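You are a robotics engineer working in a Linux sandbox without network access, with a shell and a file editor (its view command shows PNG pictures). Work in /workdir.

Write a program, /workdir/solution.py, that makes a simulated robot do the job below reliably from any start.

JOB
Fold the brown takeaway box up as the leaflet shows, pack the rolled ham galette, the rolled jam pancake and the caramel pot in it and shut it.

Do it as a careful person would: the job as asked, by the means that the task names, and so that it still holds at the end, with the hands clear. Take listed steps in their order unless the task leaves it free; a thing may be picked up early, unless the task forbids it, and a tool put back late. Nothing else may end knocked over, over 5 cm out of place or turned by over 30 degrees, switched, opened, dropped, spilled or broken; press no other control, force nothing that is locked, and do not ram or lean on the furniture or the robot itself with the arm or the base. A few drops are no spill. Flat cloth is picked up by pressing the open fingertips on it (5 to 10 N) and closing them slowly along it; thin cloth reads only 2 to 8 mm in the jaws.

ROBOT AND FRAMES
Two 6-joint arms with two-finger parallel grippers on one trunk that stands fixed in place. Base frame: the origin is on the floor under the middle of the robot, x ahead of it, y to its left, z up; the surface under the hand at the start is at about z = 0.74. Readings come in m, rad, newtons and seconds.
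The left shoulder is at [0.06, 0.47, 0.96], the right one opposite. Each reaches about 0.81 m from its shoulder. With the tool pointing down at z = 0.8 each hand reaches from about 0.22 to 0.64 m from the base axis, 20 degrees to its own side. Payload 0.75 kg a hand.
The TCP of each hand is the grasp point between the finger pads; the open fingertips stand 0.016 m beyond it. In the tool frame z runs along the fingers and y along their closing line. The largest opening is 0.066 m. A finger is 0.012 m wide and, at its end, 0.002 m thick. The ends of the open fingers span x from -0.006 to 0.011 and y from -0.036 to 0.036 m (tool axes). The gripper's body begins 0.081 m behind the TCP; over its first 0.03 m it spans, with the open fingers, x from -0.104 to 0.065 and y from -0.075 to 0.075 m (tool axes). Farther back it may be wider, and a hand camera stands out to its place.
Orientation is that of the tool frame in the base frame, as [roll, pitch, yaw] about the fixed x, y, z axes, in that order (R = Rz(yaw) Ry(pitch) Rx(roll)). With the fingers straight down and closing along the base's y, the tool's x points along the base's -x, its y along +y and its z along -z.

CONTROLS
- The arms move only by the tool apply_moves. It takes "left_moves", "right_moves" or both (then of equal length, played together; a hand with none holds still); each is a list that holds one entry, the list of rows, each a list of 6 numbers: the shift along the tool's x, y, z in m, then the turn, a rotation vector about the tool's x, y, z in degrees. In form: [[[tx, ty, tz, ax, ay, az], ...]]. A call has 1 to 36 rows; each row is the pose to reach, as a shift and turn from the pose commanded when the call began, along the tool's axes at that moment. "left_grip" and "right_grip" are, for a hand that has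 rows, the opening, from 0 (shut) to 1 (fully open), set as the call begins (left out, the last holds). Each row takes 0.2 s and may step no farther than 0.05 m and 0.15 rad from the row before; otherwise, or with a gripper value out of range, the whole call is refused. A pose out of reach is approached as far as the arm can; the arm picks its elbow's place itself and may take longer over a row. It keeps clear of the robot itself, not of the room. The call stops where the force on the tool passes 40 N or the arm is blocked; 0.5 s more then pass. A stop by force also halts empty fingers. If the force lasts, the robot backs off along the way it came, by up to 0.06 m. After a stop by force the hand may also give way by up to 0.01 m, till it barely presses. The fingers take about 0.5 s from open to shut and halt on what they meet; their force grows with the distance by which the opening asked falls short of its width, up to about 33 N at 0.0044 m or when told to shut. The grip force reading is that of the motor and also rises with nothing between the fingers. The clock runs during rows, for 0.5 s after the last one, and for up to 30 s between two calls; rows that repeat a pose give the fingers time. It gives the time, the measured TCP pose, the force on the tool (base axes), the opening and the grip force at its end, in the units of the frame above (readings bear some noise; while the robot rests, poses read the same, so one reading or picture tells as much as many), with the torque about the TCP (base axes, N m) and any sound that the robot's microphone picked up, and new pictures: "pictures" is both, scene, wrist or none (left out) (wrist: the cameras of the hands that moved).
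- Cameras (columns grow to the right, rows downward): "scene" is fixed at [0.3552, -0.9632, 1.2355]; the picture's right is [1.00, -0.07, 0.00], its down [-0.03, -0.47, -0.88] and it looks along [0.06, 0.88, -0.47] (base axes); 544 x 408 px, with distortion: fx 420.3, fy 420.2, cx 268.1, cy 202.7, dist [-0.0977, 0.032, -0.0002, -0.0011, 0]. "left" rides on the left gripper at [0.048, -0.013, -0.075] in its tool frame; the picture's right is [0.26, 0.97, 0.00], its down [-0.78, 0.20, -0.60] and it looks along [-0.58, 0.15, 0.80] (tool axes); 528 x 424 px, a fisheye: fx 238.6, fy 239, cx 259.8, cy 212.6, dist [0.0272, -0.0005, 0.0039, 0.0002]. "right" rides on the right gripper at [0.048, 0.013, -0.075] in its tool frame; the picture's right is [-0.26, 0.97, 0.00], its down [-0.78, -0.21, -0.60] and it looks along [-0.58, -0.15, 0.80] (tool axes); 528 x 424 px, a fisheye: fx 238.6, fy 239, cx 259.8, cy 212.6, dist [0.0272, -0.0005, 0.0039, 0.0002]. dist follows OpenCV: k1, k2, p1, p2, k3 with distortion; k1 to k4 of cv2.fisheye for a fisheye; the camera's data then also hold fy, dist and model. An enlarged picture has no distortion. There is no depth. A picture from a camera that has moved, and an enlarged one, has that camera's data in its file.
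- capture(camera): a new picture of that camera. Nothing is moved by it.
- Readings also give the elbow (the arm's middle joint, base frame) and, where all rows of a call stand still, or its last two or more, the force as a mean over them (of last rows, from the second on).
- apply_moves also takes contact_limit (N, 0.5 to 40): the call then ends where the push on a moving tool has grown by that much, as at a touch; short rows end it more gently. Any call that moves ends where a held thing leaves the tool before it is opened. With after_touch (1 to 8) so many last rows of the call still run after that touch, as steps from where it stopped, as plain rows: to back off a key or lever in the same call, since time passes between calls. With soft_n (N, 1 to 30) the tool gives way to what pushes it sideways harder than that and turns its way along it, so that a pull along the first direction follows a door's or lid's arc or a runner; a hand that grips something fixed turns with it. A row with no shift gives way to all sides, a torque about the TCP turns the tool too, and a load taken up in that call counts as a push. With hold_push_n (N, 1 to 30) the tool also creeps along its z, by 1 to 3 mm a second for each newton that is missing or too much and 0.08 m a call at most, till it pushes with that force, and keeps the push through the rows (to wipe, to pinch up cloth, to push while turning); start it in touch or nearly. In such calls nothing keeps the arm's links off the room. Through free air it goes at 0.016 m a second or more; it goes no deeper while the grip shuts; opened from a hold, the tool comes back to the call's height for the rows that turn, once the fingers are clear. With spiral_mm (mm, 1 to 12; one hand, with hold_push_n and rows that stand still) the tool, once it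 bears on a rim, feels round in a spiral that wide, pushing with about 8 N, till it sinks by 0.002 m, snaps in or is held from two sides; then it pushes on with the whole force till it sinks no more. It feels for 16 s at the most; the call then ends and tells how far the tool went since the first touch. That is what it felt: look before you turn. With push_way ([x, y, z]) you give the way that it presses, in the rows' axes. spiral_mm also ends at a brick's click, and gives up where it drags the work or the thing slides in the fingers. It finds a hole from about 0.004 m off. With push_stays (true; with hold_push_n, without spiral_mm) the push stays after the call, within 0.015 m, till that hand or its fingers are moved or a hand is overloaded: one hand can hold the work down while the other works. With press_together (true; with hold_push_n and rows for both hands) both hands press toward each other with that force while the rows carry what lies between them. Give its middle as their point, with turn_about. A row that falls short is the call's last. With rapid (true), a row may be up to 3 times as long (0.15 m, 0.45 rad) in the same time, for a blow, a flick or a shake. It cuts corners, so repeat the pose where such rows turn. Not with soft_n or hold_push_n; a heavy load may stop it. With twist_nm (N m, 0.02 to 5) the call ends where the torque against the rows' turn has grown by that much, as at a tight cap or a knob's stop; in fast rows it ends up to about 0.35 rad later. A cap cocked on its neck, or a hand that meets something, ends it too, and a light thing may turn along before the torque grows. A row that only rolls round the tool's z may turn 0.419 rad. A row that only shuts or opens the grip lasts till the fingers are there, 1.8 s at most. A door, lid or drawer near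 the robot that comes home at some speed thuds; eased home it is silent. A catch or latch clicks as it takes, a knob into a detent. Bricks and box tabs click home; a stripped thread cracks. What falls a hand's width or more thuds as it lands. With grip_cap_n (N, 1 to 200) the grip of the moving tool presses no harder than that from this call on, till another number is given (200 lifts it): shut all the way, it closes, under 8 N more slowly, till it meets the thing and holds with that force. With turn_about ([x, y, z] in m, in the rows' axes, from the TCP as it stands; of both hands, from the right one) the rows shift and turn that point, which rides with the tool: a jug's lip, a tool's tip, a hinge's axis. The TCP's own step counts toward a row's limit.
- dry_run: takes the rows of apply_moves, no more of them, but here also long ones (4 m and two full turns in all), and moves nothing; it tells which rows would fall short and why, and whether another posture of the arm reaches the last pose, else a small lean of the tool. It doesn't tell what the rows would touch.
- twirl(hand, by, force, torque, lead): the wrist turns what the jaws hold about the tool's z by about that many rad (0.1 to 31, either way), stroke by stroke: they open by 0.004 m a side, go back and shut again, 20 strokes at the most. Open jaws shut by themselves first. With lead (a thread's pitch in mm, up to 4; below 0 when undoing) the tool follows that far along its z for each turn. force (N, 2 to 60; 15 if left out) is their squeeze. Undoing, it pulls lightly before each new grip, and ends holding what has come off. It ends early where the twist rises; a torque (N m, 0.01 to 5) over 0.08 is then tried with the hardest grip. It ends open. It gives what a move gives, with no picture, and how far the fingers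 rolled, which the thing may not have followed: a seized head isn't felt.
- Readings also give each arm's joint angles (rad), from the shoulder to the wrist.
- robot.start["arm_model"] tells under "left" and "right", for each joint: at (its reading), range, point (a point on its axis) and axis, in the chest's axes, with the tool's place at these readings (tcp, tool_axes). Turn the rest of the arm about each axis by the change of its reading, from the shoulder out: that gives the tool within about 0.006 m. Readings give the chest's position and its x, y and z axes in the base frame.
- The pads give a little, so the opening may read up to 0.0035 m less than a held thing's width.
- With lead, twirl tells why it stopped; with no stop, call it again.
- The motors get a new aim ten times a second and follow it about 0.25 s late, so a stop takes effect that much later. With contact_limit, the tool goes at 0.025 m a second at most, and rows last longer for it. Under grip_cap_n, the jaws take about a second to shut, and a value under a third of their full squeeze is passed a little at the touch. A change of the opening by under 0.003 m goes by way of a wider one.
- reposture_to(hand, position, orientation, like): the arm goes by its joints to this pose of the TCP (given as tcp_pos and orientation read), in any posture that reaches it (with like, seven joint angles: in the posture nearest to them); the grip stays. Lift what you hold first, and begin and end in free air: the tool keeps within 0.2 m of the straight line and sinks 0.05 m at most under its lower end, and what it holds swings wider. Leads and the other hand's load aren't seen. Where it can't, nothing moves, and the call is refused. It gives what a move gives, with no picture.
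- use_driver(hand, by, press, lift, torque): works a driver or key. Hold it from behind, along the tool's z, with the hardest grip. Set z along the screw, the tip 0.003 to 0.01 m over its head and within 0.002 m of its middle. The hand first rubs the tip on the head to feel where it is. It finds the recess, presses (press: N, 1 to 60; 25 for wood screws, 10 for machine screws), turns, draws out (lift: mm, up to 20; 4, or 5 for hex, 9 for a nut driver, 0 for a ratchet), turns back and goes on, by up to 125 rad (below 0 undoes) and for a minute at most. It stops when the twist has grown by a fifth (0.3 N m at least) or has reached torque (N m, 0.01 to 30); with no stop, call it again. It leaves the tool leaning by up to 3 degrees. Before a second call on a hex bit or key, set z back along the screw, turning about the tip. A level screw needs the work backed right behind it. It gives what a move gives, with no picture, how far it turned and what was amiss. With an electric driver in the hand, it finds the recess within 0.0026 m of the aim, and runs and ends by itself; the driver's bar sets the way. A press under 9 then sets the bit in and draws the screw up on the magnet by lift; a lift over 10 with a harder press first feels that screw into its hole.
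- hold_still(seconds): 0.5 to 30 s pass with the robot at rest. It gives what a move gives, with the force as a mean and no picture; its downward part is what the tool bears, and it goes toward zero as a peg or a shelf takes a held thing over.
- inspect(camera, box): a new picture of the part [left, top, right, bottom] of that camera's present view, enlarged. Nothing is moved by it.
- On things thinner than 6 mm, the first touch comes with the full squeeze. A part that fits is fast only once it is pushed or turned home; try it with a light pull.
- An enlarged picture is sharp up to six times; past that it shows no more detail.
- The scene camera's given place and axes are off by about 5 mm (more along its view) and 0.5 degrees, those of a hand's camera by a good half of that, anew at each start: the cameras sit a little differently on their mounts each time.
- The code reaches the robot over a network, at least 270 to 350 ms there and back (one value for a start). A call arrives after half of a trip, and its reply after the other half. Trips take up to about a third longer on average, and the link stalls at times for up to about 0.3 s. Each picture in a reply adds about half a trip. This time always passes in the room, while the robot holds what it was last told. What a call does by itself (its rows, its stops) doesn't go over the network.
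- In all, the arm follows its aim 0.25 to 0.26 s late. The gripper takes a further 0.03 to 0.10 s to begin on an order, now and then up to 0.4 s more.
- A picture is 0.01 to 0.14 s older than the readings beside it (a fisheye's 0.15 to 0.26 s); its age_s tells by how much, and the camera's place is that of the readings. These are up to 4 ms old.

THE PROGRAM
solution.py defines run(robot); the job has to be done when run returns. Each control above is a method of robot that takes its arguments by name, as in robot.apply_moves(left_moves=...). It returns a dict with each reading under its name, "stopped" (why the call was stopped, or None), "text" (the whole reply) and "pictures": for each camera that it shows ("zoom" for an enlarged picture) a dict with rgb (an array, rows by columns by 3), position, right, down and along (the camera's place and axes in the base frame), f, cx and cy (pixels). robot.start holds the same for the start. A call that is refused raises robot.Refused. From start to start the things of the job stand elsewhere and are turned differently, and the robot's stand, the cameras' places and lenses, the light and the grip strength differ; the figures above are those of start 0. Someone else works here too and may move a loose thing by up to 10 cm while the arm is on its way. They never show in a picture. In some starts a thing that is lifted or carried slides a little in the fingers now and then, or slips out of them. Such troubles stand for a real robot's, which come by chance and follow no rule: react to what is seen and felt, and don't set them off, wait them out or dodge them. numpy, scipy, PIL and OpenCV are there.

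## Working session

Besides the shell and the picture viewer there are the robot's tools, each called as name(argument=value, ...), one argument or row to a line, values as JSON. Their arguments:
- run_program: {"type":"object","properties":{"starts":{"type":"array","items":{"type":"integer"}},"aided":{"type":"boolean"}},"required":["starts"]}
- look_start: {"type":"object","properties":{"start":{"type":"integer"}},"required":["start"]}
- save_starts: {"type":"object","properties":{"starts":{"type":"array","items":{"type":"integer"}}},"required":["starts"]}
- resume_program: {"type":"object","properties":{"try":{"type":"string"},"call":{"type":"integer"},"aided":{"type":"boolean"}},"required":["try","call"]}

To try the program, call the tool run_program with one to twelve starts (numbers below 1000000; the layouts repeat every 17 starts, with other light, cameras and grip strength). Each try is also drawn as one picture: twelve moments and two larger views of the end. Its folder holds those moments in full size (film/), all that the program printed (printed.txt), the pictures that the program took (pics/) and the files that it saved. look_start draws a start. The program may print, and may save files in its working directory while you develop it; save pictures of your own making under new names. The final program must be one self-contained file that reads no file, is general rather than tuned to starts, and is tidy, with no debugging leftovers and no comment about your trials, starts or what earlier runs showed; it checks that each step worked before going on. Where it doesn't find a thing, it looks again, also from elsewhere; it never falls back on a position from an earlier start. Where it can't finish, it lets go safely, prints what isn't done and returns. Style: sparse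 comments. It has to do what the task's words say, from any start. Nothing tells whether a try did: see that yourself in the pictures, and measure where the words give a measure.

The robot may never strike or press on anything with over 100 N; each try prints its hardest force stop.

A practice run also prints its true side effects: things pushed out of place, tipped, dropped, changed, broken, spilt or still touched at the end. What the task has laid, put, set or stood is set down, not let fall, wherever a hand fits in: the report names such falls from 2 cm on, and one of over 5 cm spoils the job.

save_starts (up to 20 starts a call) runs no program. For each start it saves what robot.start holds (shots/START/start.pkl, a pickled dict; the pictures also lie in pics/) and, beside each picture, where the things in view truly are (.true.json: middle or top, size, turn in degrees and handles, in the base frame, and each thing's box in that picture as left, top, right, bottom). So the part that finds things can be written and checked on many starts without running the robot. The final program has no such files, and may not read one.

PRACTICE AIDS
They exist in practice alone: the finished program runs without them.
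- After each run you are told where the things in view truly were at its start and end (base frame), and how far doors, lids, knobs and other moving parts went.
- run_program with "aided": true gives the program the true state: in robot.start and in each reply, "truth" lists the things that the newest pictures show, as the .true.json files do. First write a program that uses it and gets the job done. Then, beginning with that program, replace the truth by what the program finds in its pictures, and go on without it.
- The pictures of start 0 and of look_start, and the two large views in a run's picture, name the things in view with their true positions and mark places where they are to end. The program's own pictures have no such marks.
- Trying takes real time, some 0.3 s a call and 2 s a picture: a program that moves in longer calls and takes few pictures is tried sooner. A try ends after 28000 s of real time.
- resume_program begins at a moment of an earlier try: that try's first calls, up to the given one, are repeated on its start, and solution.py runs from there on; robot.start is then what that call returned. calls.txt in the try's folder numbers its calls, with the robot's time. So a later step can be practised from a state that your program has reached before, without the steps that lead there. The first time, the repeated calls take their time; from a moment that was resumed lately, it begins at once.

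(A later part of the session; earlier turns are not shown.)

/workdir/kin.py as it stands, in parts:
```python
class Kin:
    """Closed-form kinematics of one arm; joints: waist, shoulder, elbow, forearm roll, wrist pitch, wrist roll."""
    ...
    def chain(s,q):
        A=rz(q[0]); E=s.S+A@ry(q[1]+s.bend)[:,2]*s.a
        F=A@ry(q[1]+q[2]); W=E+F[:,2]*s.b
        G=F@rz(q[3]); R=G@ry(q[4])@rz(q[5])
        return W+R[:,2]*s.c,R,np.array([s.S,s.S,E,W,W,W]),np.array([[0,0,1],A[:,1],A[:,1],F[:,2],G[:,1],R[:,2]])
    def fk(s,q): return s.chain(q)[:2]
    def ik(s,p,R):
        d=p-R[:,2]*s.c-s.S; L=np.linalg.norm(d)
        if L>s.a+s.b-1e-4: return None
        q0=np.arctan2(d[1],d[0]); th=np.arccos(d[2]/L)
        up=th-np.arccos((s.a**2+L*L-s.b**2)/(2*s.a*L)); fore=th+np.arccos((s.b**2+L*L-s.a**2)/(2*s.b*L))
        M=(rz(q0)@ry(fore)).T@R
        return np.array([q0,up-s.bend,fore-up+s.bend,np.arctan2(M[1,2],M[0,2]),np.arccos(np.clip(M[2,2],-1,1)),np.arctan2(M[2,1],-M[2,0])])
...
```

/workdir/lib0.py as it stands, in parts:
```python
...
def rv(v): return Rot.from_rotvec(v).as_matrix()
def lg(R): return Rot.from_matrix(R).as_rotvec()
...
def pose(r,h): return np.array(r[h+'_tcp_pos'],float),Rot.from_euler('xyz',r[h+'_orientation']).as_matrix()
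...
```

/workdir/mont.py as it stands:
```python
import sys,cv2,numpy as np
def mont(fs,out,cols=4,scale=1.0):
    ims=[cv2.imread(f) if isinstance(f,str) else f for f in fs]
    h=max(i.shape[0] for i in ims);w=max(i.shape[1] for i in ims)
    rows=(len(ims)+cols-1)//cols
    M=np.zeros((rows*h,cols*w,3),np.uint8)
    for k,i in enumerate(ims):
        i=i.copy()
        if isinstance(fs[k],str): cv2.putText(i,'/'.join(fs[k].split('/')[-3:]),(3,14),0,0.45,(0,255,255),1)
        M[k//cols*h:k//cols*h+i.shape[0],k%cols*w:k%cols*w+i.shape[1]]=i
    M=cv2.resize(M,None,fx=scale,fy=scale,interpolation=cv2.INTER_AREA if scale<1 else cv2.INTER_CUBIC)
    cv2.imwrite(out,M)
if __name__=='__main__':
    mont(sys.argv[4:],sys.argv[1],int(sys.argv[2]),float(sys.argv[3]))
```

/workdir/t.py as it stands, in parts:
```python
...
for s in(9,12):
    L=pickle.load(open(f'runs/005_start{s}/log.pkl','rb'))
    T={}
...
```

View /tmp/m.png

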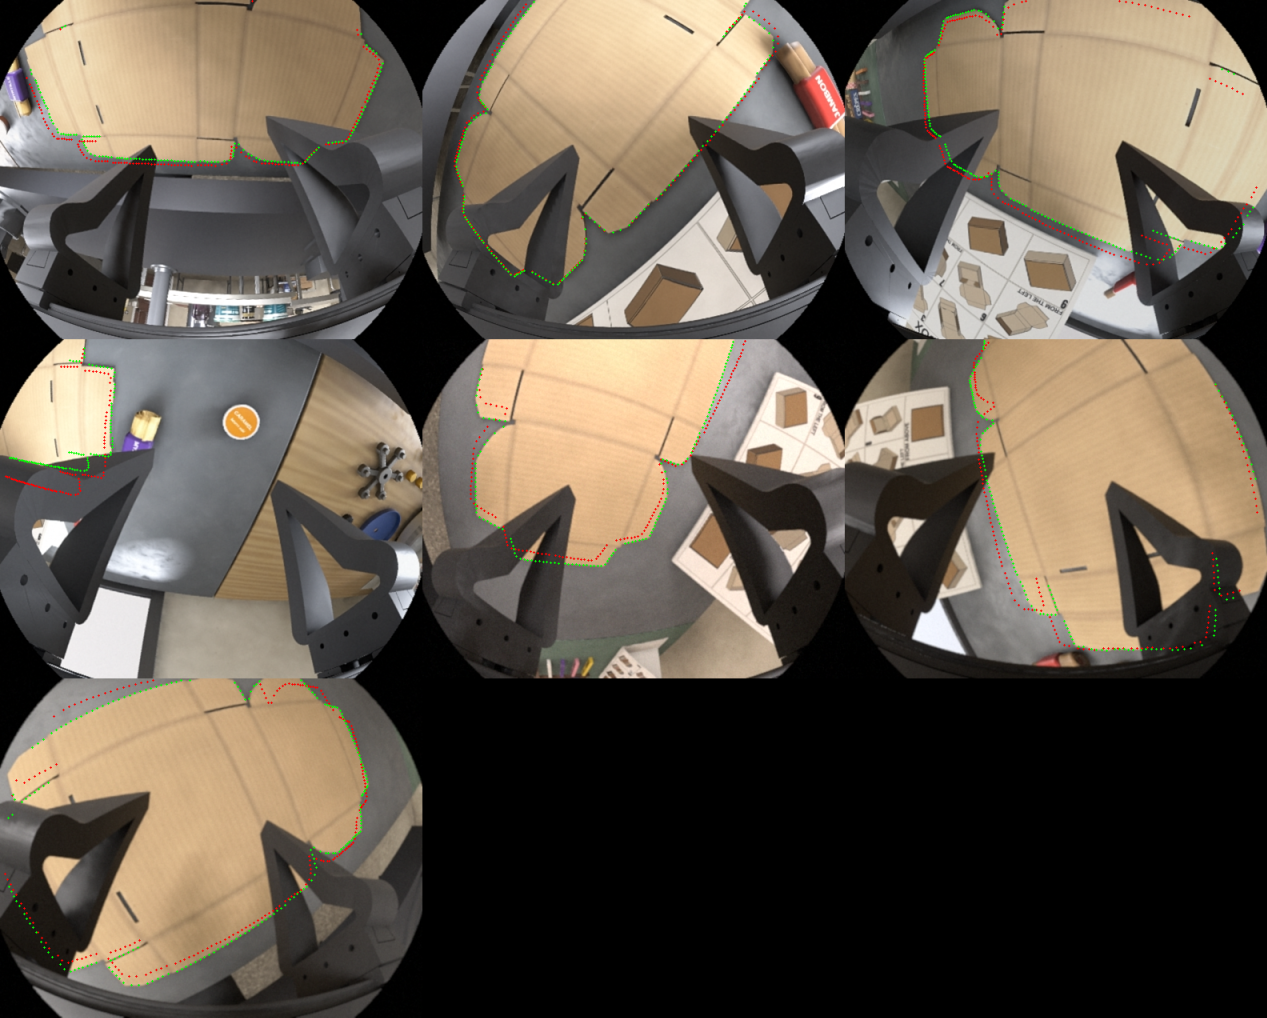

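```bash
cd /workdir; cat > t2.py <<'E'
for f in 'lib0 kin vis flat'.split(): exec(open(f+'.py').read())
from scipy.optimize import least_squares
D=pickle.load(open('calib.pkl','rb')); st=pickle.load(open('shots/0/start.pkl','rb'))
def grav(K,q):
    p,R,O,A=K.chain(q); m=[(0.8,(O[1]+O[2]*2)/3,1),(0.75,(O[2]+O[3])/2,2),(0.75,O[3]+R[:,2]*0.07-R[:,0]*0.01,5)]
    return np.array([sum(np.cross(c-O[j],[0,0,-9.8*w])@A[j] for w,c,k in m if k>=j) for j in range(6)])
for mode in('off','off+base','off+grav','off+lash','all'):
  print(mode)
  for s in(9,12):
    for h in('right','left'):
        K=Kin(st,h); d=[x for x in D if x['s']==s and x['h']==h and x['n']>=75]
        for x in d: x['g']=grav(K,x['q']); x['W']=np.linalg.cholesky(np.linalg.inv(x['C']*4+np.diag([.003**2]*3+[.0005**2]*3))).T
        def res(v,raw=False):
            o=[]
            for x in d:
                q=x['q']+v[:6]
                if mode in('off+grav','all'): q=q+v[12:18]*x['g']
                if mode in('off+lash','all'): q=q+v[18:24]*np.tanh((x['qc']-x['q'])/0.003)
                p,R=K.fk(q); Rc=R@x['R'].T@x['Rc']; pc=p+R@(x['R'].T@(x['pc']-x['p'])+v[9:12]); Rc=Rc@rv(v[6:9])
                if mode in('off+base','all'): B=rv(v[24:27]); Rc=B@Rc; pc=B@(pc-K.S)+K.S+v[27:30]
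                e=np.r_[lg(Rc.T@x['Rt']),Rc.T@(x['pt']-pc)]
                tip=x['Rc'].T@(x['p']-x['pc'])
                o.append(np.r_[np.degrees(R.T@Rc@e[:3]),(x['pt']+x['Rt']@tip-pc-Rc@tip)*1e3] if raw else x['W']@e)
            if raw: return np.array(o)
            return np.r_[np.concatenate(o),v[:6]/0.1,v[6:9]/0.006,v[9:12]/0.003,v[12:24]/0.05,v[24:27]/0.03,v[27:]/0.02]
        r=least_squares(res,np.zeros(30),loss='soft_l1'); v=r.x
        print(s,h,len(d),'cost %.0f'%r.cost,'off',np.round(np.degrees(v[:6]),1),'cam',np.round(np.degrees(v[6:9]),1),np.round(v[9:12]*1e3,1),'mad',np.round(np.median(np.abs(res(v,True)),0)*1.48,1))
        if mode!='off': print('      ',np.round(np.degrees(v[12:27]),1),np.round(v[27:]*1e3,1))
E
python3 t2.py
```

```text
off
9 right 18 cost 14 off [-0.2 -0.6  0.7  1.1 -0.5 -0.7] cam [-0.2 -0.  -0. ] [ 1.2 -0.1 -3. ] mad [0.2 0.1 0.1 0.7 0.8 0.4]
9 left 18 cost 39 off [-0.9 -0.4  1.1  1.4 -2.8  1.2] cam [-0.1 -0.1 -0. ] [-5.2 -2.3  2.9] mad [0.3 0.3 0.2 1.1 1.3 0.7]
12 right 21 cost 22 off [-0.6 -0.4  0.5  1.8 -0.9  3.1] cam [ 0.2 -0.1 -0.1] [-1.9 -0.3  1.9] mad [0.2 0.2 0.1 0.6 0.6 0.6]
12 left 19 cost 84 off [-2.7  0.3  0.   6.8 -2.6 -0.5] cam [-0.3  0.3  0.2] [-0.3 -0.3 -1.1] mad [0.6 0.4 0.2 1.1 0.9 1.2]
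off+base
9 right 18 cost 13 off [-0.2 -0.5  0.6  1.1 -0.5 -0.6] cam [-0.2 -0.1 -0. ] [ 1.3 -0.2 -3. ] mad [0.2 0.1 0.1 0.8 1.  0.3]
       [ 0.  -0.   0.   0.   0.  -0.   0.   0.  -0.   0.  -0.  -0.   0.1  0.  -0. ] [ 0.2 -0.4  0.3]
9 left 18 cost 18 off [-0.4  0.4  0.2  1.3 -2.4  1.5] cam [-0.1 -0.1 -0. ] [-5.  -2.1  0.7] mad [0.1 0.1 0.1 0.5 1.  0.4]
       [-0.  -0.  -0.  -0.  -0.  -0.  -0.   0.   0.   0.  -0.   0.  -0.  -0.4 -0. ] [-6.5 -1.5 -1.3]
12 right 21 cost 20 off [-0.4 -0.3  0.4  1.7 -0.8  3.3] cam [ 0.2 -0.1 -0.1] [-1.9 -0.2  1.4] mad [0.2 0.2 0.1 0.7 1.1 0.5]
       [-0.   0.  -0.   0.  -0.   0.  -0.  -0.  -0.  -0.   0.  -0.   0.1 -0.  -0. ] [ 0.5 -1.2 -0.8]
12 left 19 cost 21 off [-1.7  0.9 -0.3  6.3 -2.4  0.3] cam [-0.1  0.2  0.1] [-0.5  0.2 -2.8] mad [0.1 0.1 0.1 0.4 1.2 0.3]
       [ 0.   0.   0.   0.   0.   0.   0.  -0.  -0.   0.  -0.  -0.   0.1 -0.5 -0.1] [-8.6 -5.6  0.7]
off+grav
9 right 18 cost 14 off [-0.2 -0.7  0.7  1.1 -0.5 -0.7] cam [-0.2 -0.1 -0. ] [ 1.3 -0.1 -3. ] mad [0.2 0.  0.1 0.7 0.7 0.5]
       [-0.   0.  -0.  -0.  -0.2  0.4  0.   0.   0.   0.   0.   0.   0.   0.   0. ] [0. 0. 0.]
9 left 18 cost 33 off [-0.9 -0.7  0.3  1.4 -2.8  1.1] cam [-0.1 -0.1 -0. ] [-5.1 -2.2  3.5] mad [0.2 0.2 0.2 0.9 1.3 0.8]
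       [-0.   0.   0.3  0.3 -0.1  0.5  0.   0.   0.   0.   0.   0.   0.   0.   0. ] [0. 0. 0.]
12 right 21 cost 22 off [-0.6 -0.4  0.2  1.7 -0.9  3.1] cam [ 0.2 -0.1 -0.1] [-1.9 -0.2  1.9] mad [0.2 0.2 0.1 0.7 0.6 0.5]
       [-0.  -0.   0.1  0.2 -0.2 -0.4  0.   0.   0.   0.   0.   0.   0.   0.   0. ] [0. 0. 0.]
12 left 19 cost 77 off [-2.8 -0.6 -0.   6.9 -2.7 -0.6] cam [-0.3  0.3  0.2] [-0.4 -0.2  0. ] mad [0.5 0.3 0.1 0.9 0.8 0.9]
       [-0.   0.1  0.1  0.2  1.2  0.9  0.   0.   0.   0.   0.   0.   0.   0.   0. ] [0. 0. 0.]
off+lash
9 right 18 cost 14 off [-0.3 -0.6  0.7  1.2 -0.5 -0.7] cam [-0.2 -0.  -0. ] [ 1.3 -0.1 -2.9] mad [0.1 0.1 0.1 0.7 0.9 0.5]
       [-0.   0.   0.   0.  -0.  -0.  -0.  -0.  -0.   0.  -0.1 -0.   0.   0.   0. ] [0. 0. 0.]
9 left 18 cost 37 off [-0.9 -0.4  1.1  1.6 -2.8  1.2] cam [-0.1 -0.1 -0. ] [-5.1 -2.3  3. ] mad [0.2 0.3 0.2 0.9 1.3 0.6]
       [-0.  -0.   0.   0.  -0.   0.   0.  -0.  -0.   0.1 -0.1 -0.1  0.   0.   0. ] [0. 0. 0.]
12 right 21 cost 22 off [-0.6 -0.4  0.5  1.6 -0.9  3. ] cam [ 0.2 -0.1 -0.1] [-1.9 -0.3  2. ] mad [0.2 0.2 0.1 0.8 0.7 0.7]
       [ 0.  -0.   0.  -0.   0.  -0.   0.  -0.  -0.  -0.1 -0.   0.1  0.   0.   0. ] [0. 0. 0.]
12 left 19 cost 77 off [-2.8  0.2  0.1  6.9 -2.7 -0.6] cam [-0.3  0.3  0.2] [-0.5 -0.4 -0.6] mad [0.5 0.4 0.2 0.9 0.6 0.9]
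       [ 0.   0.   0.   0.  -0.   0.   0.1 -0.1  0.   0.2 -0.1  0.1  0.   0.   0. ] [0. 0. 0.]
all
9 right 18 cost 12 off [-0.3 -0.7  0.6  1.  -0.6 -0.7] cam [-0.2 -0.1 -0. ] [ 1.3 -0.2 -3.2] mad [0.2 0.1 0.1 0.8 0.9 0.4]
       [ 0.   0.   0.1  0.1 -0.   0.4 -0.  -0.  -0.  -0.  -0.  -0.   0.2  0.1 -0. ] [ 0.1  0.4 -0. ]
9 left 18 cost 15 off [-0.4  1.  -0.5  1.4 -2.4  1.5] cam [-0.1 -0.1 -0. ] [-4.8 -2.2  0.7] mad [0.1 0.1 0.1 0.4 0.7 0.3]
       [-0.  -0.   0.2  0.2 -0.1  0.4  0.1 -0.   0.   0.1  0.  -0.1 -0.2 -0.5 -0. ] [-6.5 -1.2 -0.4]
12 right 21 cost 17 off [-0.4 -0.6  0.4  1.7 -0.9  3.2] cam [ 0.2 -0.1 -0.1] [-1.9 -0.3  1. ] mad [0.1 0.2 0.1 0.5 0.9 0.5]
       [-0.   0.   0.1  0.3 -0.2 -0.5  0.  -0.  -0.  -0.  -0.   0.1  0.2 -0.1 -0. ] [ 1.6 -0.7 -1.8]
12 left 19 cost 19 off [-1.8  2.1 -0.5  6.3 -2.5  0.2] cam [-0.2  0.2  0.1] [-0.7  0.1 -1.6] mad [0.1 0.1 0.1 0.5 1.1 0.2]
       [-0.  -0.   0.   0.9  0.2  0.1  0.1 -0.  -0.   0.1 -0.   0.  -0.6 -1.  -0.2] [-8.4 -4.3  2.9]
```

```bash
cd /workdir
cat > t3.py <<'E'
for f in 'lib0 kin'.split(): exec(open(f+'.py').read())
src=open('t2.py').read(); exec(src[src.index('def grav'):src.index('for mode')])
for s in(9,12):
  L=pickle.load(open(f'runs/005_start{s}/log.pkl','rb'))
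  for h in('right','left'):
    K=Kin(L[0][2],h); rows=[]; prev=None
    for n,k,r,c in L[1:]:
        if h+'_moves' not in k or len(k[h+'_moves'][0])==36: continue
        qc=K.ik(*c[h]); q=K.ik(*pose(r,h))
        if prev is not None: rows.append(np.r_[qc-prev,qc-q,grav(K,q)])
        prev=qc
    A=np.array(rows); o=''
    for j in range(6):
        sg=np.sign(A[:,j]); X=np.c_[sg,sg*0+1]
        if j in(1,2): X=np.c_[X,sg*(A[:,12+j]-A[:,12+j].mean()),A[:,12+j]-A[:,12+j].mean()]
        if j in(3,4): X=np.c_[X,A[:,12+j]]
        y=A[:,6+j]*1e3; c=np.linalg.lstsq(X,y,rcond=None)[0]; o+=' j%d %s sd %.1f'%(j,np.round(c,1),(y-X@c).std())
    print(s,h,o,A[:,13:15].mean(0))
E
python3 t3.py
```

```text
9 right  j0 [ 0.1 -0. ] sd 2.9 j1 [11.  -0.3 -0.8 -1.7] sd 2.7 j2 [ 4.9 -1.3 -5.6  1.3] sd 3.5 j3 [-0.3 -5.8 19.1] sd 6.8 j4 [ 2.3 -1.1  3.7] sd 4.8 j5 [-0.8  7.2] sd 8.8 [5.5859 2.7361]
9 left  j0 [ 0.5 -1.1] sd 2.8 j1 [ 15.5 -11.7  -2.2  -7.1] sd 3.3 j2 [ 2.4  6.4  5.7 -5.1] sd 7.7 j3 [  4.3 -12.7  -2.1] sd 5.0 j4 [ 0.7 -2.6 -2.6] sd 6.9 j5 [4.6 3.2] sd 4.5 [7.6625 3.1049]
12 right  j0 [ 0.8 -0.7] sd 2.5 j1 [13.1 -5.7  0.5 -3. ] sd 2.2 j2 [ 5.6  3.1 -2.4  8.6] sd 3.6 j3 [ 4.1 -7.4 18.4] sd 5.2 j4 [ 3.7 -4.7  3.1] sd 3.7 j5 [2.6 3.4] sd 4.3 [6.5454 2.8838]
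12 left  j0 [0.1 0.6] sd 1.3 j1 [ 15.5 -13.   -0.6  -6.1] sd 3.1 j2 [  7.3   4.3 -17.6  24. ] sd 5.2 j3 [ 3.3 -9.3  1.3] sd 6.3 j4 [  2.2   0.  -33.3] sd 5.1 j5 [5.2 1.9] sd 5.6 [8.1017 3.232 ]
```

```bash
cd /workdir; cat > core.py <<'E'
import cv2
import numpy as np
from scipy.optimize import least_squares
from scipy.spatial.transform import Rotation

HANDS = ("left", "right")
UP = np.array([0.0, 0.0, 1.0])
OPENING = 0.066
TIP = np.array([0.0025, 0.0, 0.016])


class Failed(Exception):
    pass


def unit(v):
    v = np.asarray(v, float)
    return v / np.linalg.norm(v)


def rot(v):
    return cv2.Rodrigues(np.asarray(v, float))[0]


def log(R):
    return Rotation.from_matrix(R).as_rotvec()


def rx(a):
    c, s = np.cos(a), np.sin(a)
    return np.array([[1, 0, 0], [0, c, -s], [0, s, c]])


def ry(a):
    c, s = np.cos(a), np.sin(a)
    return np.array([[c, 0, s], [0, 1, 0], [-s, 0, c]])


def rz(a):
    c, s = np.cos(a), np.sin(a)
    return np.array([[c, -s, 0], [s, c, 0], [0, 0, 1]])


def frame(z, y):
    z = unit(z)
    y = unit(y - z * (z @ y))
    return np.column_stack([np.cross(y, z), y, z])


def read_pose(reply, hand):
    R = Rotation.from_euler("xyz", reply[hand + "_orientation"]).as_matrix()
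    return np.array(reply[hand + "_tcp_pos"], float), R


class Arm:
    """Kinematics, calibration and servo state of one arm."""

    def __init__(self, start, hand):
        model = start["arm_model"][hand]
        P = np.array(model["point"])
        self.hand = hand
        self.shoulder = P[1] + np.round(start["chest position"], 3)
        self.upper = np.linalg.norm(P[3] - P[1])
        self.fore = np.linalg.norm(P[5] - P[3])
        self.tool = np.linalg.norm(model["tcp"] - P[5])
        out = unit((P[5] - P[1]) * [1, 1, 0])
        self.bend = np.arctan2((P[3] - P[1]) @ out, (P[3] - P[1])[2]) - model["at"][1]
        # joint zeros (6), camera mount (6), arm base (6)
        self.cal = np.zeros(18)
        self.cmd = read_pose(start, hand)
        self.aim = self.q = self.ik(*self.cmd)
        self.way = np.zeros(6)
        self.bias = np.zeros(6)

    def chain(self, q):
        A = rz(q[0])
        elbow = self.shoulder + A @ ry(q[1] + self.bend)[:, 2] * self.upper
        F = A @ ry(q[1] + q[2])
        wrist = elbow + F[:, 2] * self.fore
        R = F @ rz(q[3]) @ ry(q[4]) @ rz(q[5])
        return wrist + R[:, 2] * self.tool, R, elbow, wrist

    def ik(self, p, R):
        a, b = self.upper, self.fore
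        d = p - R[:, 2] * self.tool - self.shoulder
        drop = np.arccos(d[2] / np.linalg.norm(d))
        L = min(np.linalg.norm(d), a + b - 1e-5)
        upper = drop - np.arccos((a * a + L * L - b * b) / (2 * a * L))
        fore = drop + np.arccos((b * b + L * L - a * a) / (2 * b * L))
        waist = np.arctan2(d[1], d[0])
        M = (rz(waist) @ ry(fore)).T @ R
        return np.array([waist, upper - self.bend, fore - upper + self.bend, np.arctan2(M[1, 2], M[0, 2]),
                         np.arccos(np.clip(M[2, 2], -1, 1)), np.arctan2(M[2, 1], -M[2, 0])])

    def pose(self, q=None, cal=None):
        """Where the TCP truly is at these joint readings."""
        cal = self.cal if cal is None else cal
        p, R = self.chain((self.q if q is None else q) + cal[:6])[:2]
        B = rot(cal[12:15])
        return B @ (p - self.shoulder) + self.shoulder + cal[15:], B @ R

    def solve(self, p, R):
        B = rot(self.cal[12:15]).T
        return self.ik(B @ (p - self.shoulder - self.cal[15:]) + self.shoulder, B @ R) - self.cal[:6]

    def lead(self, q, way):
        """How far the command has to run ahead of the joints against friction and sag."""
        p, R, elbow, wrist = self.chain(q)
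        out = rz(q[0])[:, 0]
        e, w, t = ((x - self.shoulder) @ out for x in (elbow, wrist, wrist + 0.07 * R[:, 2]))
        load = 9.8 * (0.91 * e + 0.375 * w + 0.75 * t)
        friction = np.array([2, 2 * load + 1, 8, 4, 5, 4])
        sag = np.array([0, -2 - 4.2 * max(load - 5.5, 0), 1.5 * (load - 5.5), 0, 0, 0])
        return 1e-3 * (friction * way + sag) + self.bias


class Hands:
    """Moves both arms along paths of true poses."""

    def __init__(self, robot):
        self.robot = robot
        self.arms = {h: Arm(robot.start, h) for h in HANDS}
        self.reply = robot.start

    def call(self, name, **args):
        reply = getattr(self.robot, name)(**args)
        if "left_tcp_pos" in reply:
            self.reply = reply
            for hand, arm in self.arms.items():
                arm.q = arm.ik(*read_pose(reply, hand))
        return reply

    def move(self, paths, step=0.02, turn=0.1, **args):
        """Straight lines through the poses; the hands pass their n-th poses together."""
        paths = {h: p if isinstance(p, list) else [p] for h, p in paths.items()}
        at = {h: self.arms[h].pose(self.arms[h].aim) for h in paths}
        rows = {h: [] for h in paths}
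        for i in range(max(map(len, paths.values()))):
            to = {h: p[min(i, len(p) - 1)] for h, p in paths.items()}
            legs = {h: (to[h][0] - at[h][0], log(at[h][1].T @ to[h][1])) for h in paths}
            n = max(max(np.linalg.norm(d) / step, np.linalg.norm(w) / turn) for d, w in legs.values())
            n = max(1, int(np.ceil(n - 1e-6)))
            for h, (d, w) in legs.items():
                p, R = at[h]
                rows[h] += [self.arms[h].solve(p + d * k / n, R @ rot(w * k / n)) for k in range(1, n + 1)]
            at = to
        return self.play(rows, **args)

    def play(self, rows, wait=0, free=False, grip=None, pictures=None, **args):
        count = max(map(len, rows.values())) + wait
        rows = {h: r + [r[-1]] * (count - len(r)) for h, r in rows.items()}
        for first in range(0, count, 36):
            request = dict(args)
            if pictures and first + 36 >= count:
                request["pictures"] = pictures
            for h in rows:
                arm = self.arms[h]
                p0, R0 = arm.cmd
                moves = []
                for q in rows[h][first:first + 36]:
                    arm.way = np.clip(arm.way + (q - arm.aim) / 0.0015, -1, 1)
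                    arm.aim = q
                    arm.cmd = p, R = arm.chain(q + arm.lead(q, arm.way))[:2]
                    moves.append([*map(float, R0.T @ (p - p0)), *map(float, np.degrees(log(R0.T @ R)))])
                request[h + "_moves"] = [moves]
                if grip and h in grip:
                    request[h + "_grip"] = float(np.clip(grip[h] / OPENING, 0, 1))
            reply = self.call("apply_moves", **request)
            if reply["stopped"]:
                raise Failed(reply["stopped"])
        if free:
            for h in rows:
                arm = self.arms[h]
                arm.bias += 0.6 * np.clip(arm.aim - arm.q, -0.012, 0.012)
        return reply

    def settle(self, *hands, tol=0.0012, tries=2):
        for _ in range(tries):
            off = [a for a in map(self.arms.get, hands) if np.linalg.norm(a.pose()[0] - a.pose(a.aim)[0]) > tol]
            if not off:
                return
            rows = {a.hand: [a.aim] for a in off}
            for a in off:
                a.aim = a.q
            self.play(rows, free=True, wait=1)
E
cat > dev.py <<'E'
import pickle, copy, os, re
np.set_printoptions(precision=4,suppress=True,linewidth=170)
SHORT={'front wall':'F','wall top':'T','inner wall':'I','right side':'Sn','left side':'Sp','right front ear':'EFn','left front ear':'EFp','back wall':'B','right back ear':'EBn','left back ear':'EBp','lid':'L','right lid wing':'Wn','left lid wing':'Wp','lid flap':'K'}
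def angles(r):
    return {SHORT[x['name'][19:]]:round(x['now']) for x in r.get('truth') or [] if x['name'][19:] in SHORT}
def true_box(r):
    T={x['name'][19:]:x for x in r.get('truth') or [] if x['name'].startswith('brown')}
    ref={'':(0,0),'front wall':(0,84),'right side':(-94,0),'left side':(94,0),'back wall':(0,-84)}
    ks=[k for k in ref if k in T]
    if len(ks)<2: return None
    A=np.array([complex(*ref[k]) for k in ks])*1e-3;B=np.array([complex(*T[k]['pivot' if k else 'centre'][:2]) for k in ks])
    a=np.angle(((B-B.mean())*np.conj(A-A.mean())).sum()); c=B.mean()-A.mean()*np.exp(1j*a)
    return np.array([c.real,c.imag,a])
class Dev(Hands):
    def __init__(s,robot):
        super().__init__(robot); s.log=[]; s.box=true_box(robot.start); s.n=0
    def call(s,name,**k):
        r=super().call(name,**k); s.n+=1
        b=true_box(r)
        if b is not None: s.box=b
        s.log.append((s.n,name,k,r,copy.deepcopy(s.arms),s.box))
        for l in r['text'].split('\n'):
            if not re.match(r'(left|right|chest|time|[0-9.]+ times)',l): print('   >>',l)
        return r
    def resume(s,d,n):
        e=[x for x in pickle.load(open(f'/workdir/runs/{d}/log.pkl','rb')) if x[0]==n][0]; s.arms=e[4]; s.box=e[5]; s.n=n
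    def save(s): pickle.dump(s.log,open('log.pkl','wb'))
    def P(s,uvz,R,pt=TIP):
        B=rz(s.box[2]); R=B@R
        return np.array([*s.box[:2],0.74])+B@np.array(uvz)*1e-3-R@pt,R
    def tip(s,h,pt=TIP):
        p,R=s.arms[h].pose(); return np.round(rz(s.box[2]).T@(p+R@pt-[*s.box[:2],0.74])*1e3,1)
    def zoom(s,uvz=(0,0,30),rad=0.2,tag='',h=None,pt=TIP):
        c=SCENE; d=s.P(uvz,np.eye(3),np.zeros(3))[0]-c['position']; z=d@c['along']
        u=d@c['right']/z*c['f']+c['cx']; v=d@c['down']/z*c['f']+c['cy']; k=rad/z*c['f']
        r=s.call('inspect',camera='scene',box=[int(max(0,u-k)),int(max(0,v-k*.75)),int(min(544,u+k)),int(min(408,v+k*.75))])
        im=r['pictures']['zoom']['rgb'][:,:,::-1].copy(); cv2.putText(im,str(tag),(3,35),0,0.6,(0,255,0),2); cv2.imwrite('z%03d.png'%s.n,im)
        print('#%d t%.0f'%(s.n,s.reply['time']),tag,{k:v for k,v in angles(r).items() if v},'box',np.round(s.box*[1e3,1e3,57.3],1),*((s.tip(h,pt),s.reply[h+'_ft_force']) if h else ()))
def run(robot):
    global SCENE
    b=Dev(robot)
    SCENE=pickle.load(open(f'/workdir/shots/{START}/start.pkl','rb'))['pictures']['scene']
    import io,contextlib,traceback
    with open('out.txt','w') as f, contextlib.redirect_stdout(f):
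        try: go(b)
        except Exception: print(traceback.format_exc())
        finally: b.save()
rad=np.radians
def tool(az,tilt,yaz):
    """leaning by tilt with the wrist toward azimuth az; closing line toward yaz"""
    a=rad(az); return rot(np.array([-np.sin(a),np.cos(a),0])*rad(tilt))@frame(-UP,np.array([np.cos(rad(yaz)),np.sin(rad(yaz)),0]))
E
cat >> t2.py <<'E'
        if mode=='off+base': CAL=globals().setdefault('CAL',{}); CAL[s,h]=np.r_[v[:12],v[24:]]; pickle.dump(CAL,open('cal.pkl','wb'))
E
sed -i "s/^for mode in(.*/for mode in('off+base',):/" t2.py; python3 t2.py >/dev/null
cat > exp.py <<'E'
START=12
def go(b):
    C=pickle.load(open('/workdir/cal.pkl','rb'))
    for h in HANDS: b.arms[h].cal=C[START,h]
    RL=tool(120,45,30); RR=tool(-90,12,0)
    F=TIP+[0,0.033,0]
    b.move({'left':b.P((-30,50,30),RL),'right':b.P((155,-30,25),RR,F)},step=0.03,grip={'left':0},free=True)
    b.move({'left':b.P((-30,50,12),RL),'right':b.P((155,-30,10),RR,F)},step=0.005,free=True)
    print(b.tip('left'),b.tip('right',F)); b.settle('left','right'); print(b.tip('left'),b.tip('right',F))
    b.move({'left':b.P((-30,50,-3),RL),'right':b.P((155,-30,-2),RR,F)},step=0.003)
    print(b.tip('left'),b.reply['left_ft_force'])
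    Z=lambda t:b.zoom((90,0,30),0.15,t,'right',F)
    Z('down')
    b.move({'right':b.P((144,-30,-1),RR,F)},step=0.002); Z('in')
    def arc(a0,a1,r=50): return [b.P((94+r*np.cos(rad(a)),-30,0.5+r*np.sin(rad(a))),RR,F) for a in np.linspace(a0,a1,int(abs(a1-a0)/5)+1)[1:]]
    b.move({'right':arc(0,20)}); Z('20')
    b.move({'right':arc(20,50,48)}); Z('50')
    b.move({'right':arc(50,88,45)}); Z('90')
    b.move({'right':b.P((135,-30,45),RR,F)},step=0.005); Z('back')
E
cat core.py dev.py exp.py > solution.py
```

```text
(no output)
```

run_program(
  starts=[12],
  aided=true,
)

```text
start 12: the program crashed; ended at 24 s after 16 calls; force stops 0; side effects: crepe box is still touched; picture: runs/006_start12/film.png
truly, at the start (base frame, m): brown takeaway box middle [0.4, -0.122, 0.741], turned 179.0 degrees; rolled ham galette middle [0.539, 0.119, 0.752], turned 26.0 degrees; brown takeaway box inside top [0.4, -0.124, 0.743], turned 179.0 degrees; rolled jam pancake middle [0.425, 0.163, 0.752], turned -98.0 degrees; caramel pot middle [0.336, 0.225, 0.749], turned 149.0 degrees; brown takeaway box inner wall middle [0.402, 0.048, 0.741], turned to -0.0 degrees (shut 90.0, open 0.0); brown takeaway box wall top middle [0.402, 0.019, 0.741], turned to -0.0 degrees (shut 90.0, open 0.0); brown takeaway box front wall middle [0.401, -0.011, 0.741], turned to -0.0 degrees (shut 90.0, open 0.0); brown takeaway box right front ear middle [0.281, -0.01, 0.741], turned to -0.0 degrees (shut 90.0, open 0.0); brown takeaway box right side middle [0.279, -0.12, 0.741], turned to 0.0 degrees (shut 90.0, open 0.0); brown takeaway box left front ear middle [0.522, -0.014, 0.741], turned to -0.0 degrees (shut 90.0, open 0.0); brown takeaway box right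 back ear middle [0.278, -0.23, 0.741], turned to 0.0 degrees (shut 90.0, open 0.0); brown takeaway box back wall middle [0.398, -0.233, 0.741], turned to -0.0 degrees (shut 90.0, open 0.0); brown takeaway box right lid wing middle [0.287, -0.34, 0.741], turned to 0.0 degrees (shut 90.0, open 0.0); brown takeaway box left side middle [0.52, -0.124, 0.741], turned to 0.0 degrees (shut 90.0, open 0.0); brown takeaway box lid middle [0.397, -0.338, 0.741], turned to 0.0 degrees (shut 90.0, open 0.0)
truly, at the end (base frame, m): brown takeaway box middle [0.4, -0.123, 0.741], turned 179.0 degrees; rolled ham galette middle [0.539, 0.119, 0.752], turned 26.0 degrees; brown takeaway box inside top [0.4, -0.125, 0.743], turned 179.0 degrees; rolled jam pancake middle [0.425, 0.163, 0.752], turned -98.0 degrees; caramel pot middle [0.336, 0.225, 0.749], turned 149.0 degrees; brown takeaway box front wall middle [0.402, -0.012, 0.741], turned to 0.0 degrees (shut 90.0, open 0.0); brown takeaway box left side middle [0.521, -0.125, 0.742], turned to 0.0 degrees (shut 90.0, open 0.0); brown takeaway box left back ear middle [0.519, -0.235, 0.742], turned to 0.0 degrees (shut 90.0, open 0.0); brown takeaway box wall top middle [0.402, 0.018, 0.742], turned to -0.0 degrees (shut 90.0, open 0.0); brown takeaway box right side middle [0.28, -0.121, 0.741], turned to 0.0 degrees (shut 90.0, open 0.0); brown takeaway box right front ear middle [0.281, -0.011, 0.742], turned to 0.0 degrees (shut 90.0, open 0.0); brown takeaway box inner wall middle [0.403, 0.047, 0.742], turned to -0.0 degrees (shut 90.0, open 0.0); brown takeaway box back wall middle [0.399, -0.234, 0.741], turned to 0.0 degrees (shut 90.0, open 0.0); brown takeaway box left front ear middle [0.522, -0.015, 0.742],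 turned to 0.0 degrees (shut 90.0, open 0.0); brown takeaway box right back ear middle [0.278, -0.231, 0.742], turned to 0.0 degrees (shut 90.0, open 0.0); brown takeaway box left lid wing middle [0.507, -0.344, 0.742], turned to 0.0 degrees (shut 90.0, open 0.0)
truly, parts that move: brown takeaway box inner wall turns from 90 (shut) to 0 (open) degrees: -0 at the start, -0 to -0 on the way, -0 at the end; brown takeaway box wall top turns from 90 (shut) to 0 (open) degrees: -0 at the start, -0 to -0 on the way, -0 at the end; brown takeaway box front wall turns from 90 (shut) to 0 (open) degrees: -0 at the start, -0 to -0 on the way, 0 at the end; brown takeaway box right front ear turns from 90 (shut) to 0 (open) degrees: -0 at the start, -0 to -0 on the way, 0 at the end; brown takeaway box right side turns from 90 (shut) to 0 (open) degrees: 0 at the start, 0 to 0 on the way, 0 at the end; brown takeaway box left front ear turns from 90 (shut) to 0 (open) degrees: -0 at the start, -0 to -0 on the way, 0 at the end; brown takeaway box right back ear turns from 90 (shut) to 0 (open) degrees: 0 at the start, 0 to 0 on the way, 0 at the end; brown takeaway box back wall turns from 90 (shut) to 0 (open) degrees: -0 at the start, -0 to -0 on the way, 0 at the end
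Traceback (most recent call last):
  File "solution.py", line 232, in run
    finally: b.save()
             ~~~~~~^^
  File "solution.py", line 212, in save
    def save(s): pickle.dump(s.log,open('log.pkl','wb'))
                 ~~~~~~~~~~~^^^^^^^^^^^^^^^^^^^^^^^^^^^^
_pickle.PicklingError: Can't pickle <class '<run_path>.Arm'>: import of module '<run_path>' failed
```

```bash
cd /workdir; cat > last.sh <<'E'
d=$(ls -dt /workdir/runs/*/ | head -1); echo $d; cat $d/out.txt | cut -c1-220; cd $d; ls z*.png >/dev/null 2>&1 && python3 /workdir/mont.py /tmp/m.png ${1:-3} ${2:-0.75} z*.png
E
sh last.sh
```

```text
/workdir/runs/006_start12/
[-27.   48.8  13.9] [155.5 -27.8  12.4]
[-29.   50.5  14.2] [154.1 -30.1   9.3]
[-26.4  45.5   7.5] [-1.8, 5.2, 12.1]
#6 t10 down {} box [ 400.  -123.    -0.6] [156.4 -28.8   3.4] [-9.8, -6.9, 9.1]
#8 t13 in {} box [ 400.  -123.    -0.6] [147.2 -32.    4.3] [15.4, 8.2, -3.5]
#10 t15 20 {} box [ 400.  -123.    -0.6] [140.5 -32.1  17.8] [14.2, 7.8, -7.6]
#12 t18 50 {} box [ 400.  -123.    -0.6] [124.5 -31.6  37.8] [14.6, 8.7, -5.3]
#14 t21 90 {} box [ 400.  -123.    -0.6] [ 95.1 -31.2  45.5] [13.2, 8.3, -4.3]
#16 t24 back {} box [ 400.  -123.    -0.6] [133.1 -32.2  43.9] [-12.7, -7.3, 0.4]
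```

View /tmp/m.png

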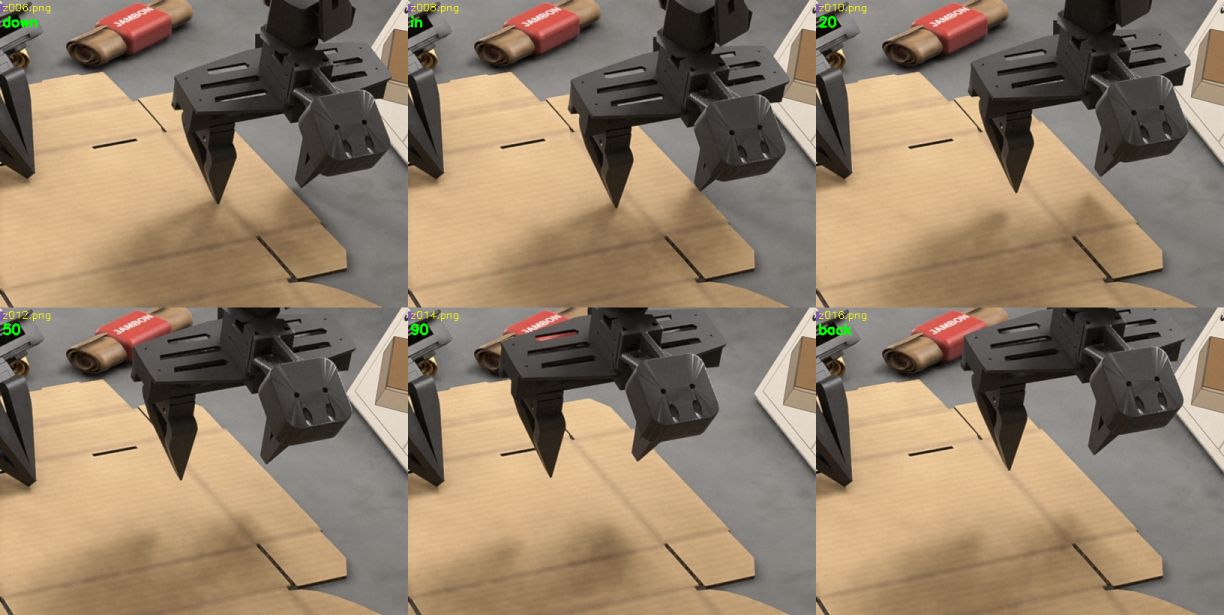

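```bash
cd /workdir; python3 - <<'E'
s=open('dev.py').read()
s=s.replace("copy.deepcopy(s.arms)","copy.deepcopy({h:a.__dict__ for h,a in s.arms.items()})").replace("s.arms=e[4];","[s.arms[h].__dict__.update(e[4][h]) for h in HANDS];")
open('dev.py','w').write(s)
E
cat > exp.py <<'E'
START=12
def go(b):
    C=pickle.load(open('/workdir/cal.pkl','rb'))
    for h in HANDS: b.arms[h].cal=C[START,h]
    RL=tool(120,45,30); RR=ry(rad(8))@tool(-90,15,0)
    F=TIP+[0,0.033,0]
    print(b.arms['right'].solve(*b.P((155,-40,25),RR,F)))
    b.move({'left':b.P((-10,50,30),RL),'right':b.P((155,-40,25),RR,F)},step=0.03,grip={'left':0},free=True)
    b.move({'left':b.P((-10,50,12),RL),'right':b.P((155,-40,10),RR,F)},step=0.005,free=True)
    b.move({'left':b.P((-10,50,0),RL),'right':b.P((155,-40,-2),RR,F)},step=0.003)
    print(b.tip('left'),b.reply['left_ft_force'])
    Z=lambda t:b.zoom((90,0,30),0.15,t,'right',F)
    Z('down')
    b.move({'right':b.P((143,-40,-1),RR,F)},step=0.002); Z('in')
    def arc(a0,a1,r=49): return [b.P((94+r*np.cos(rad(a)),-40,1.5+r*np.sin(rad(a))),RR,F) for a in np.linspace(a0,a1,int(abs(a1-a0)/5)+1)[1:]]
    b.move({'right':arc(0,20)}); Z('20')
    b.move({'right':arc(20,50,47)}); Z('50')
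    b.move({'right':arc(50,88,45)}); Z('90')
    b.move({'right':arc(88,20,45)}); Z('back')
    b.move({'right':arc(20,110,45)}); Z('110')
    b.move({'right':arc(110,30,45)}); Z('back')
    b.move({'right':arc(30,135,45)}); Z('135')
    b.move({'right':arc(135,30,45)}); Z('back')
    b.call('hold_still',seconds=30); Z('later')
E
cat core.py dev.py exp.py > solution.py
```

```text
(no output)
```

run_program(
  starts=[12],
  aided=true,
)

```text
start 12: the program ran to its end; ended at 75 s after 24 calls; force stops 0; side effects: crepe box is still touched; picture: runs/007_start12/film.png
truly, at the start (base frame, m): brown takeaway box middle [0.4, -0.122, 0.741], turned 179.0 degrees; rolled ham galette middle [0.539, 0.119, 0.752], turned 26.0 degrees; brown takeaway box inside top [0.4, -0.124, 0.743], turned 179.0 degrees; rolled jam pancake middle [0.425, 0.163, 0.752], turned -98.0 degrees; caramel pot middle [0.336, 0.225, 0.749], turned 149.0 degrees; brown takeaway box inner wall middle [0.402, 0.048, 0.741], turned to -0.0 degrees (shut 90.0, open 0.0); brown takeaway box wall top middle [0.402, 0.019, 0.741], turned to -0.0 degrees (shut 90.0, open 0.0); brown takeaway box front wall middle [0.401, -0.011, 0.741], turned to -0.0 degrees (shut 90.0, open 0.0); brown takeaway box right front ear middle [0.281, -0.01, 0.741], turned to -0.0 degrees (shut 90.0, open 0.0); brown takeaway box right side middle [0.279, -0.12, 0.741], turned to 0.0 degrees (shut 90.0, open 0.0); brown takeaway box left front ear middle [0.522, -0.014, 0.741], turned to -0.0 degrees (shut 90.0, open 0.0); brown takeaway box right back ear middle [0.278, -0.23, 0.741], turned to 0.0 degrees (shut 90.0, open 0.0); brown takeaway box back wall middle [0.398, -0.233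, 0.741], turned to -0.0 degrees (shut 90.0, open 0.0); brown takeaway box right lid wing middle [0.287, -0.34, 0.741], turned to 0.0 degrees (shut 90.0, open 0.0); brown takeaway box left side middle [0.52, -0.124, 0.741], turned to 0.0 degrees (shut 90.0, open 0.0); brown takeaway box lid middle [0.397, -0.338, 0.741], turned to 0.0 degrees (shut 90.0, open 0.0)
truly, at the end (base frame, m): brown takeaway box middle [0.397, -0.124, 0.741], turned 178.0 degrees; rolled ham galette middle [0.539, 0.119, 0.752], turned 26.0 degrees; brown takeaway box inside top [0.397, -0.126, 0.743], turned 178.0 degrees; rolled jam pancake middle [0.425, 0.163, 0.752], turned -98.0 degrees; caramel pot middle [0.336, 0.225, 0.749], turned 149.0 degrees; brown takeaway box front wall middle [0.401, -0.013, 0.741], turned to 0.0 degrees (shut 90.0, open 0.0); brown takeaway box left side middle [0.518, -0.129, 0.742], turned to 0.6 degrees (shut 90.0, open 0.0); brown takeaway box left back ear middle [0.513, -0.239, 0.742], turned to -0.0 degrees (shut 90.0, open 0.0); brown takeaway box wall top middle [0.403, 0.017, 0.741], turned to -0.0 degrees (shut 90.0, open 0.0); brown takeaway box inner wall middle [0.404, 0.046, 0.741], turned to -0.0 degrees (shut 90.0, open 0.0); brown takeaway box right front ear middle [0.281, -0.009, 0.742], turned to 0.0 degrees (shut 90.0, open 0.0); brown takeaway box back wall middle [0.393, -0.235, 0.741], turned to 0.0 degrees (shut 90.0, open 0.0); brown takeaway box right side middle [0.276, -0.119, 0.742], turned to 0.0 degrees (shut 90.0, open 0.0); brown takeaway box left front ear middle [0.522, -0.019, 0.742], turned to -0.0 degrees (shut 90.0, open 0.0); brown takeaway box left lid wing middle [0.498, -0.348, 0.742], turned to 0.0 degrees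 (shut 90.0, open 0.0); brown takeaway box lid middle [0.388, -0.34, 0.741], turned to -0.0 degrees (shut 90.0, open 0.0)
truly, parts that move: brown takeaway box inner wall turns from 90 (shut) to 0 (open) degrees: -0 at the start, -0 to -0 on the way, -0 at the end; brown takeaway box wall top turns from 90 (shut) to 0 (open) degrees: -0 at the start, -0 to -0 on the way, -0 at the end; brown takeaway box front wall turns from 90 (shut) to 0 (open) degrees: -0 at the start, -0 to -0 on the way, 0 at the end; brown takeaway box right front ear turns from 90 (shut) to 0 (open) degrees: -0 at the start, -0 to -0 on the way, 0 at the end; brown takeaway box right side turns from 90 (shut) to 0 (open) degrees: 0 at the start, 0 to 0 on the way, 0 at the end; brown takeaway box left front ear turns from 90 (shut) to 0 (open) degrees: -0 at the start, -0 to -0 on the way, -0 at the end; brown takeaway box right back ear turns from 90 (shut) to 0 (open) degrees: 0 at the start, 0 to 0 on the way, 0 at the end; brown takeaway box back wall turns from 90 (shut) to 0 (open) degrees: -0 at the start, -0 to -0 on the way, 0 at the end
```

```bash
cd /workdir; sh last.sh 4 0.65
```

```text
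/workdir/runs/007_start12/
[0.4788 0.9226 1.0563 0.2895 1.1934 1.8891]
[-7.6 49.4  6.4] [-2.9, 5.1, 10.5]
#4 t7 down {} box [ 400.8 -123.4   -1. ] [153.7 -36.7   1.5] [-9.0, -5.0, 7.7]
#6 t10 in {} box [ 398.8 -124.    -1.8] [148.2 -38.5   1.9] [18.9, 8.3, -6.6]
#8 t12 20 {'Sp': 1} box [ 397.  -124.    -2.3] [141.3 -40.1  19.3] [15.0, 8.1, -6.6]
#10 t15 50 {'Sp': 1} box [ 397.  -124.    -2.3] [124.6 -41.   39.1] [15.1, 7.7, -4.8]
#12 t18 90 {'Sp': 1} box [ 397.  -124.    -2.3] [ 95.5 -41.1  48.1] [13.8, 7.1, -5.6]
#14 t22 back {'Sp': 1} box [ 397.  -124.    -2.3] [135.1 -39.7  17.3] [-11.5, -6.4, 3.3]
#16 t27 110 {'Sp': 1} box [ 397.  -124.    -2.3] [ 78.3 -40.6  45.2] [12.7, 6.6, -5.2]
#18 t31 back {'Sp': 1} box [ 397.  -124.    -2.3] [130.7 -40.4  23.3] [-12.4, -6.5, 2.8]
#20 t37 135 {'Sp': 1} box [ 397.  -124.    -2.3] [ 62.8 -40.3  34.1] [11.9, 6.6, -5.1]
#22 t43 back {'Sp': 1} box [ 397.  -124.    -2.3] [130.7 -40.7  23.2] [-13.0, -6.1, 1.5]
#24 t74 later {'Sp': 1} box [ 397.  -124.    -2.3] [132.8 -40.9  22.4] [-2.8, -0.9, 0.3]
```

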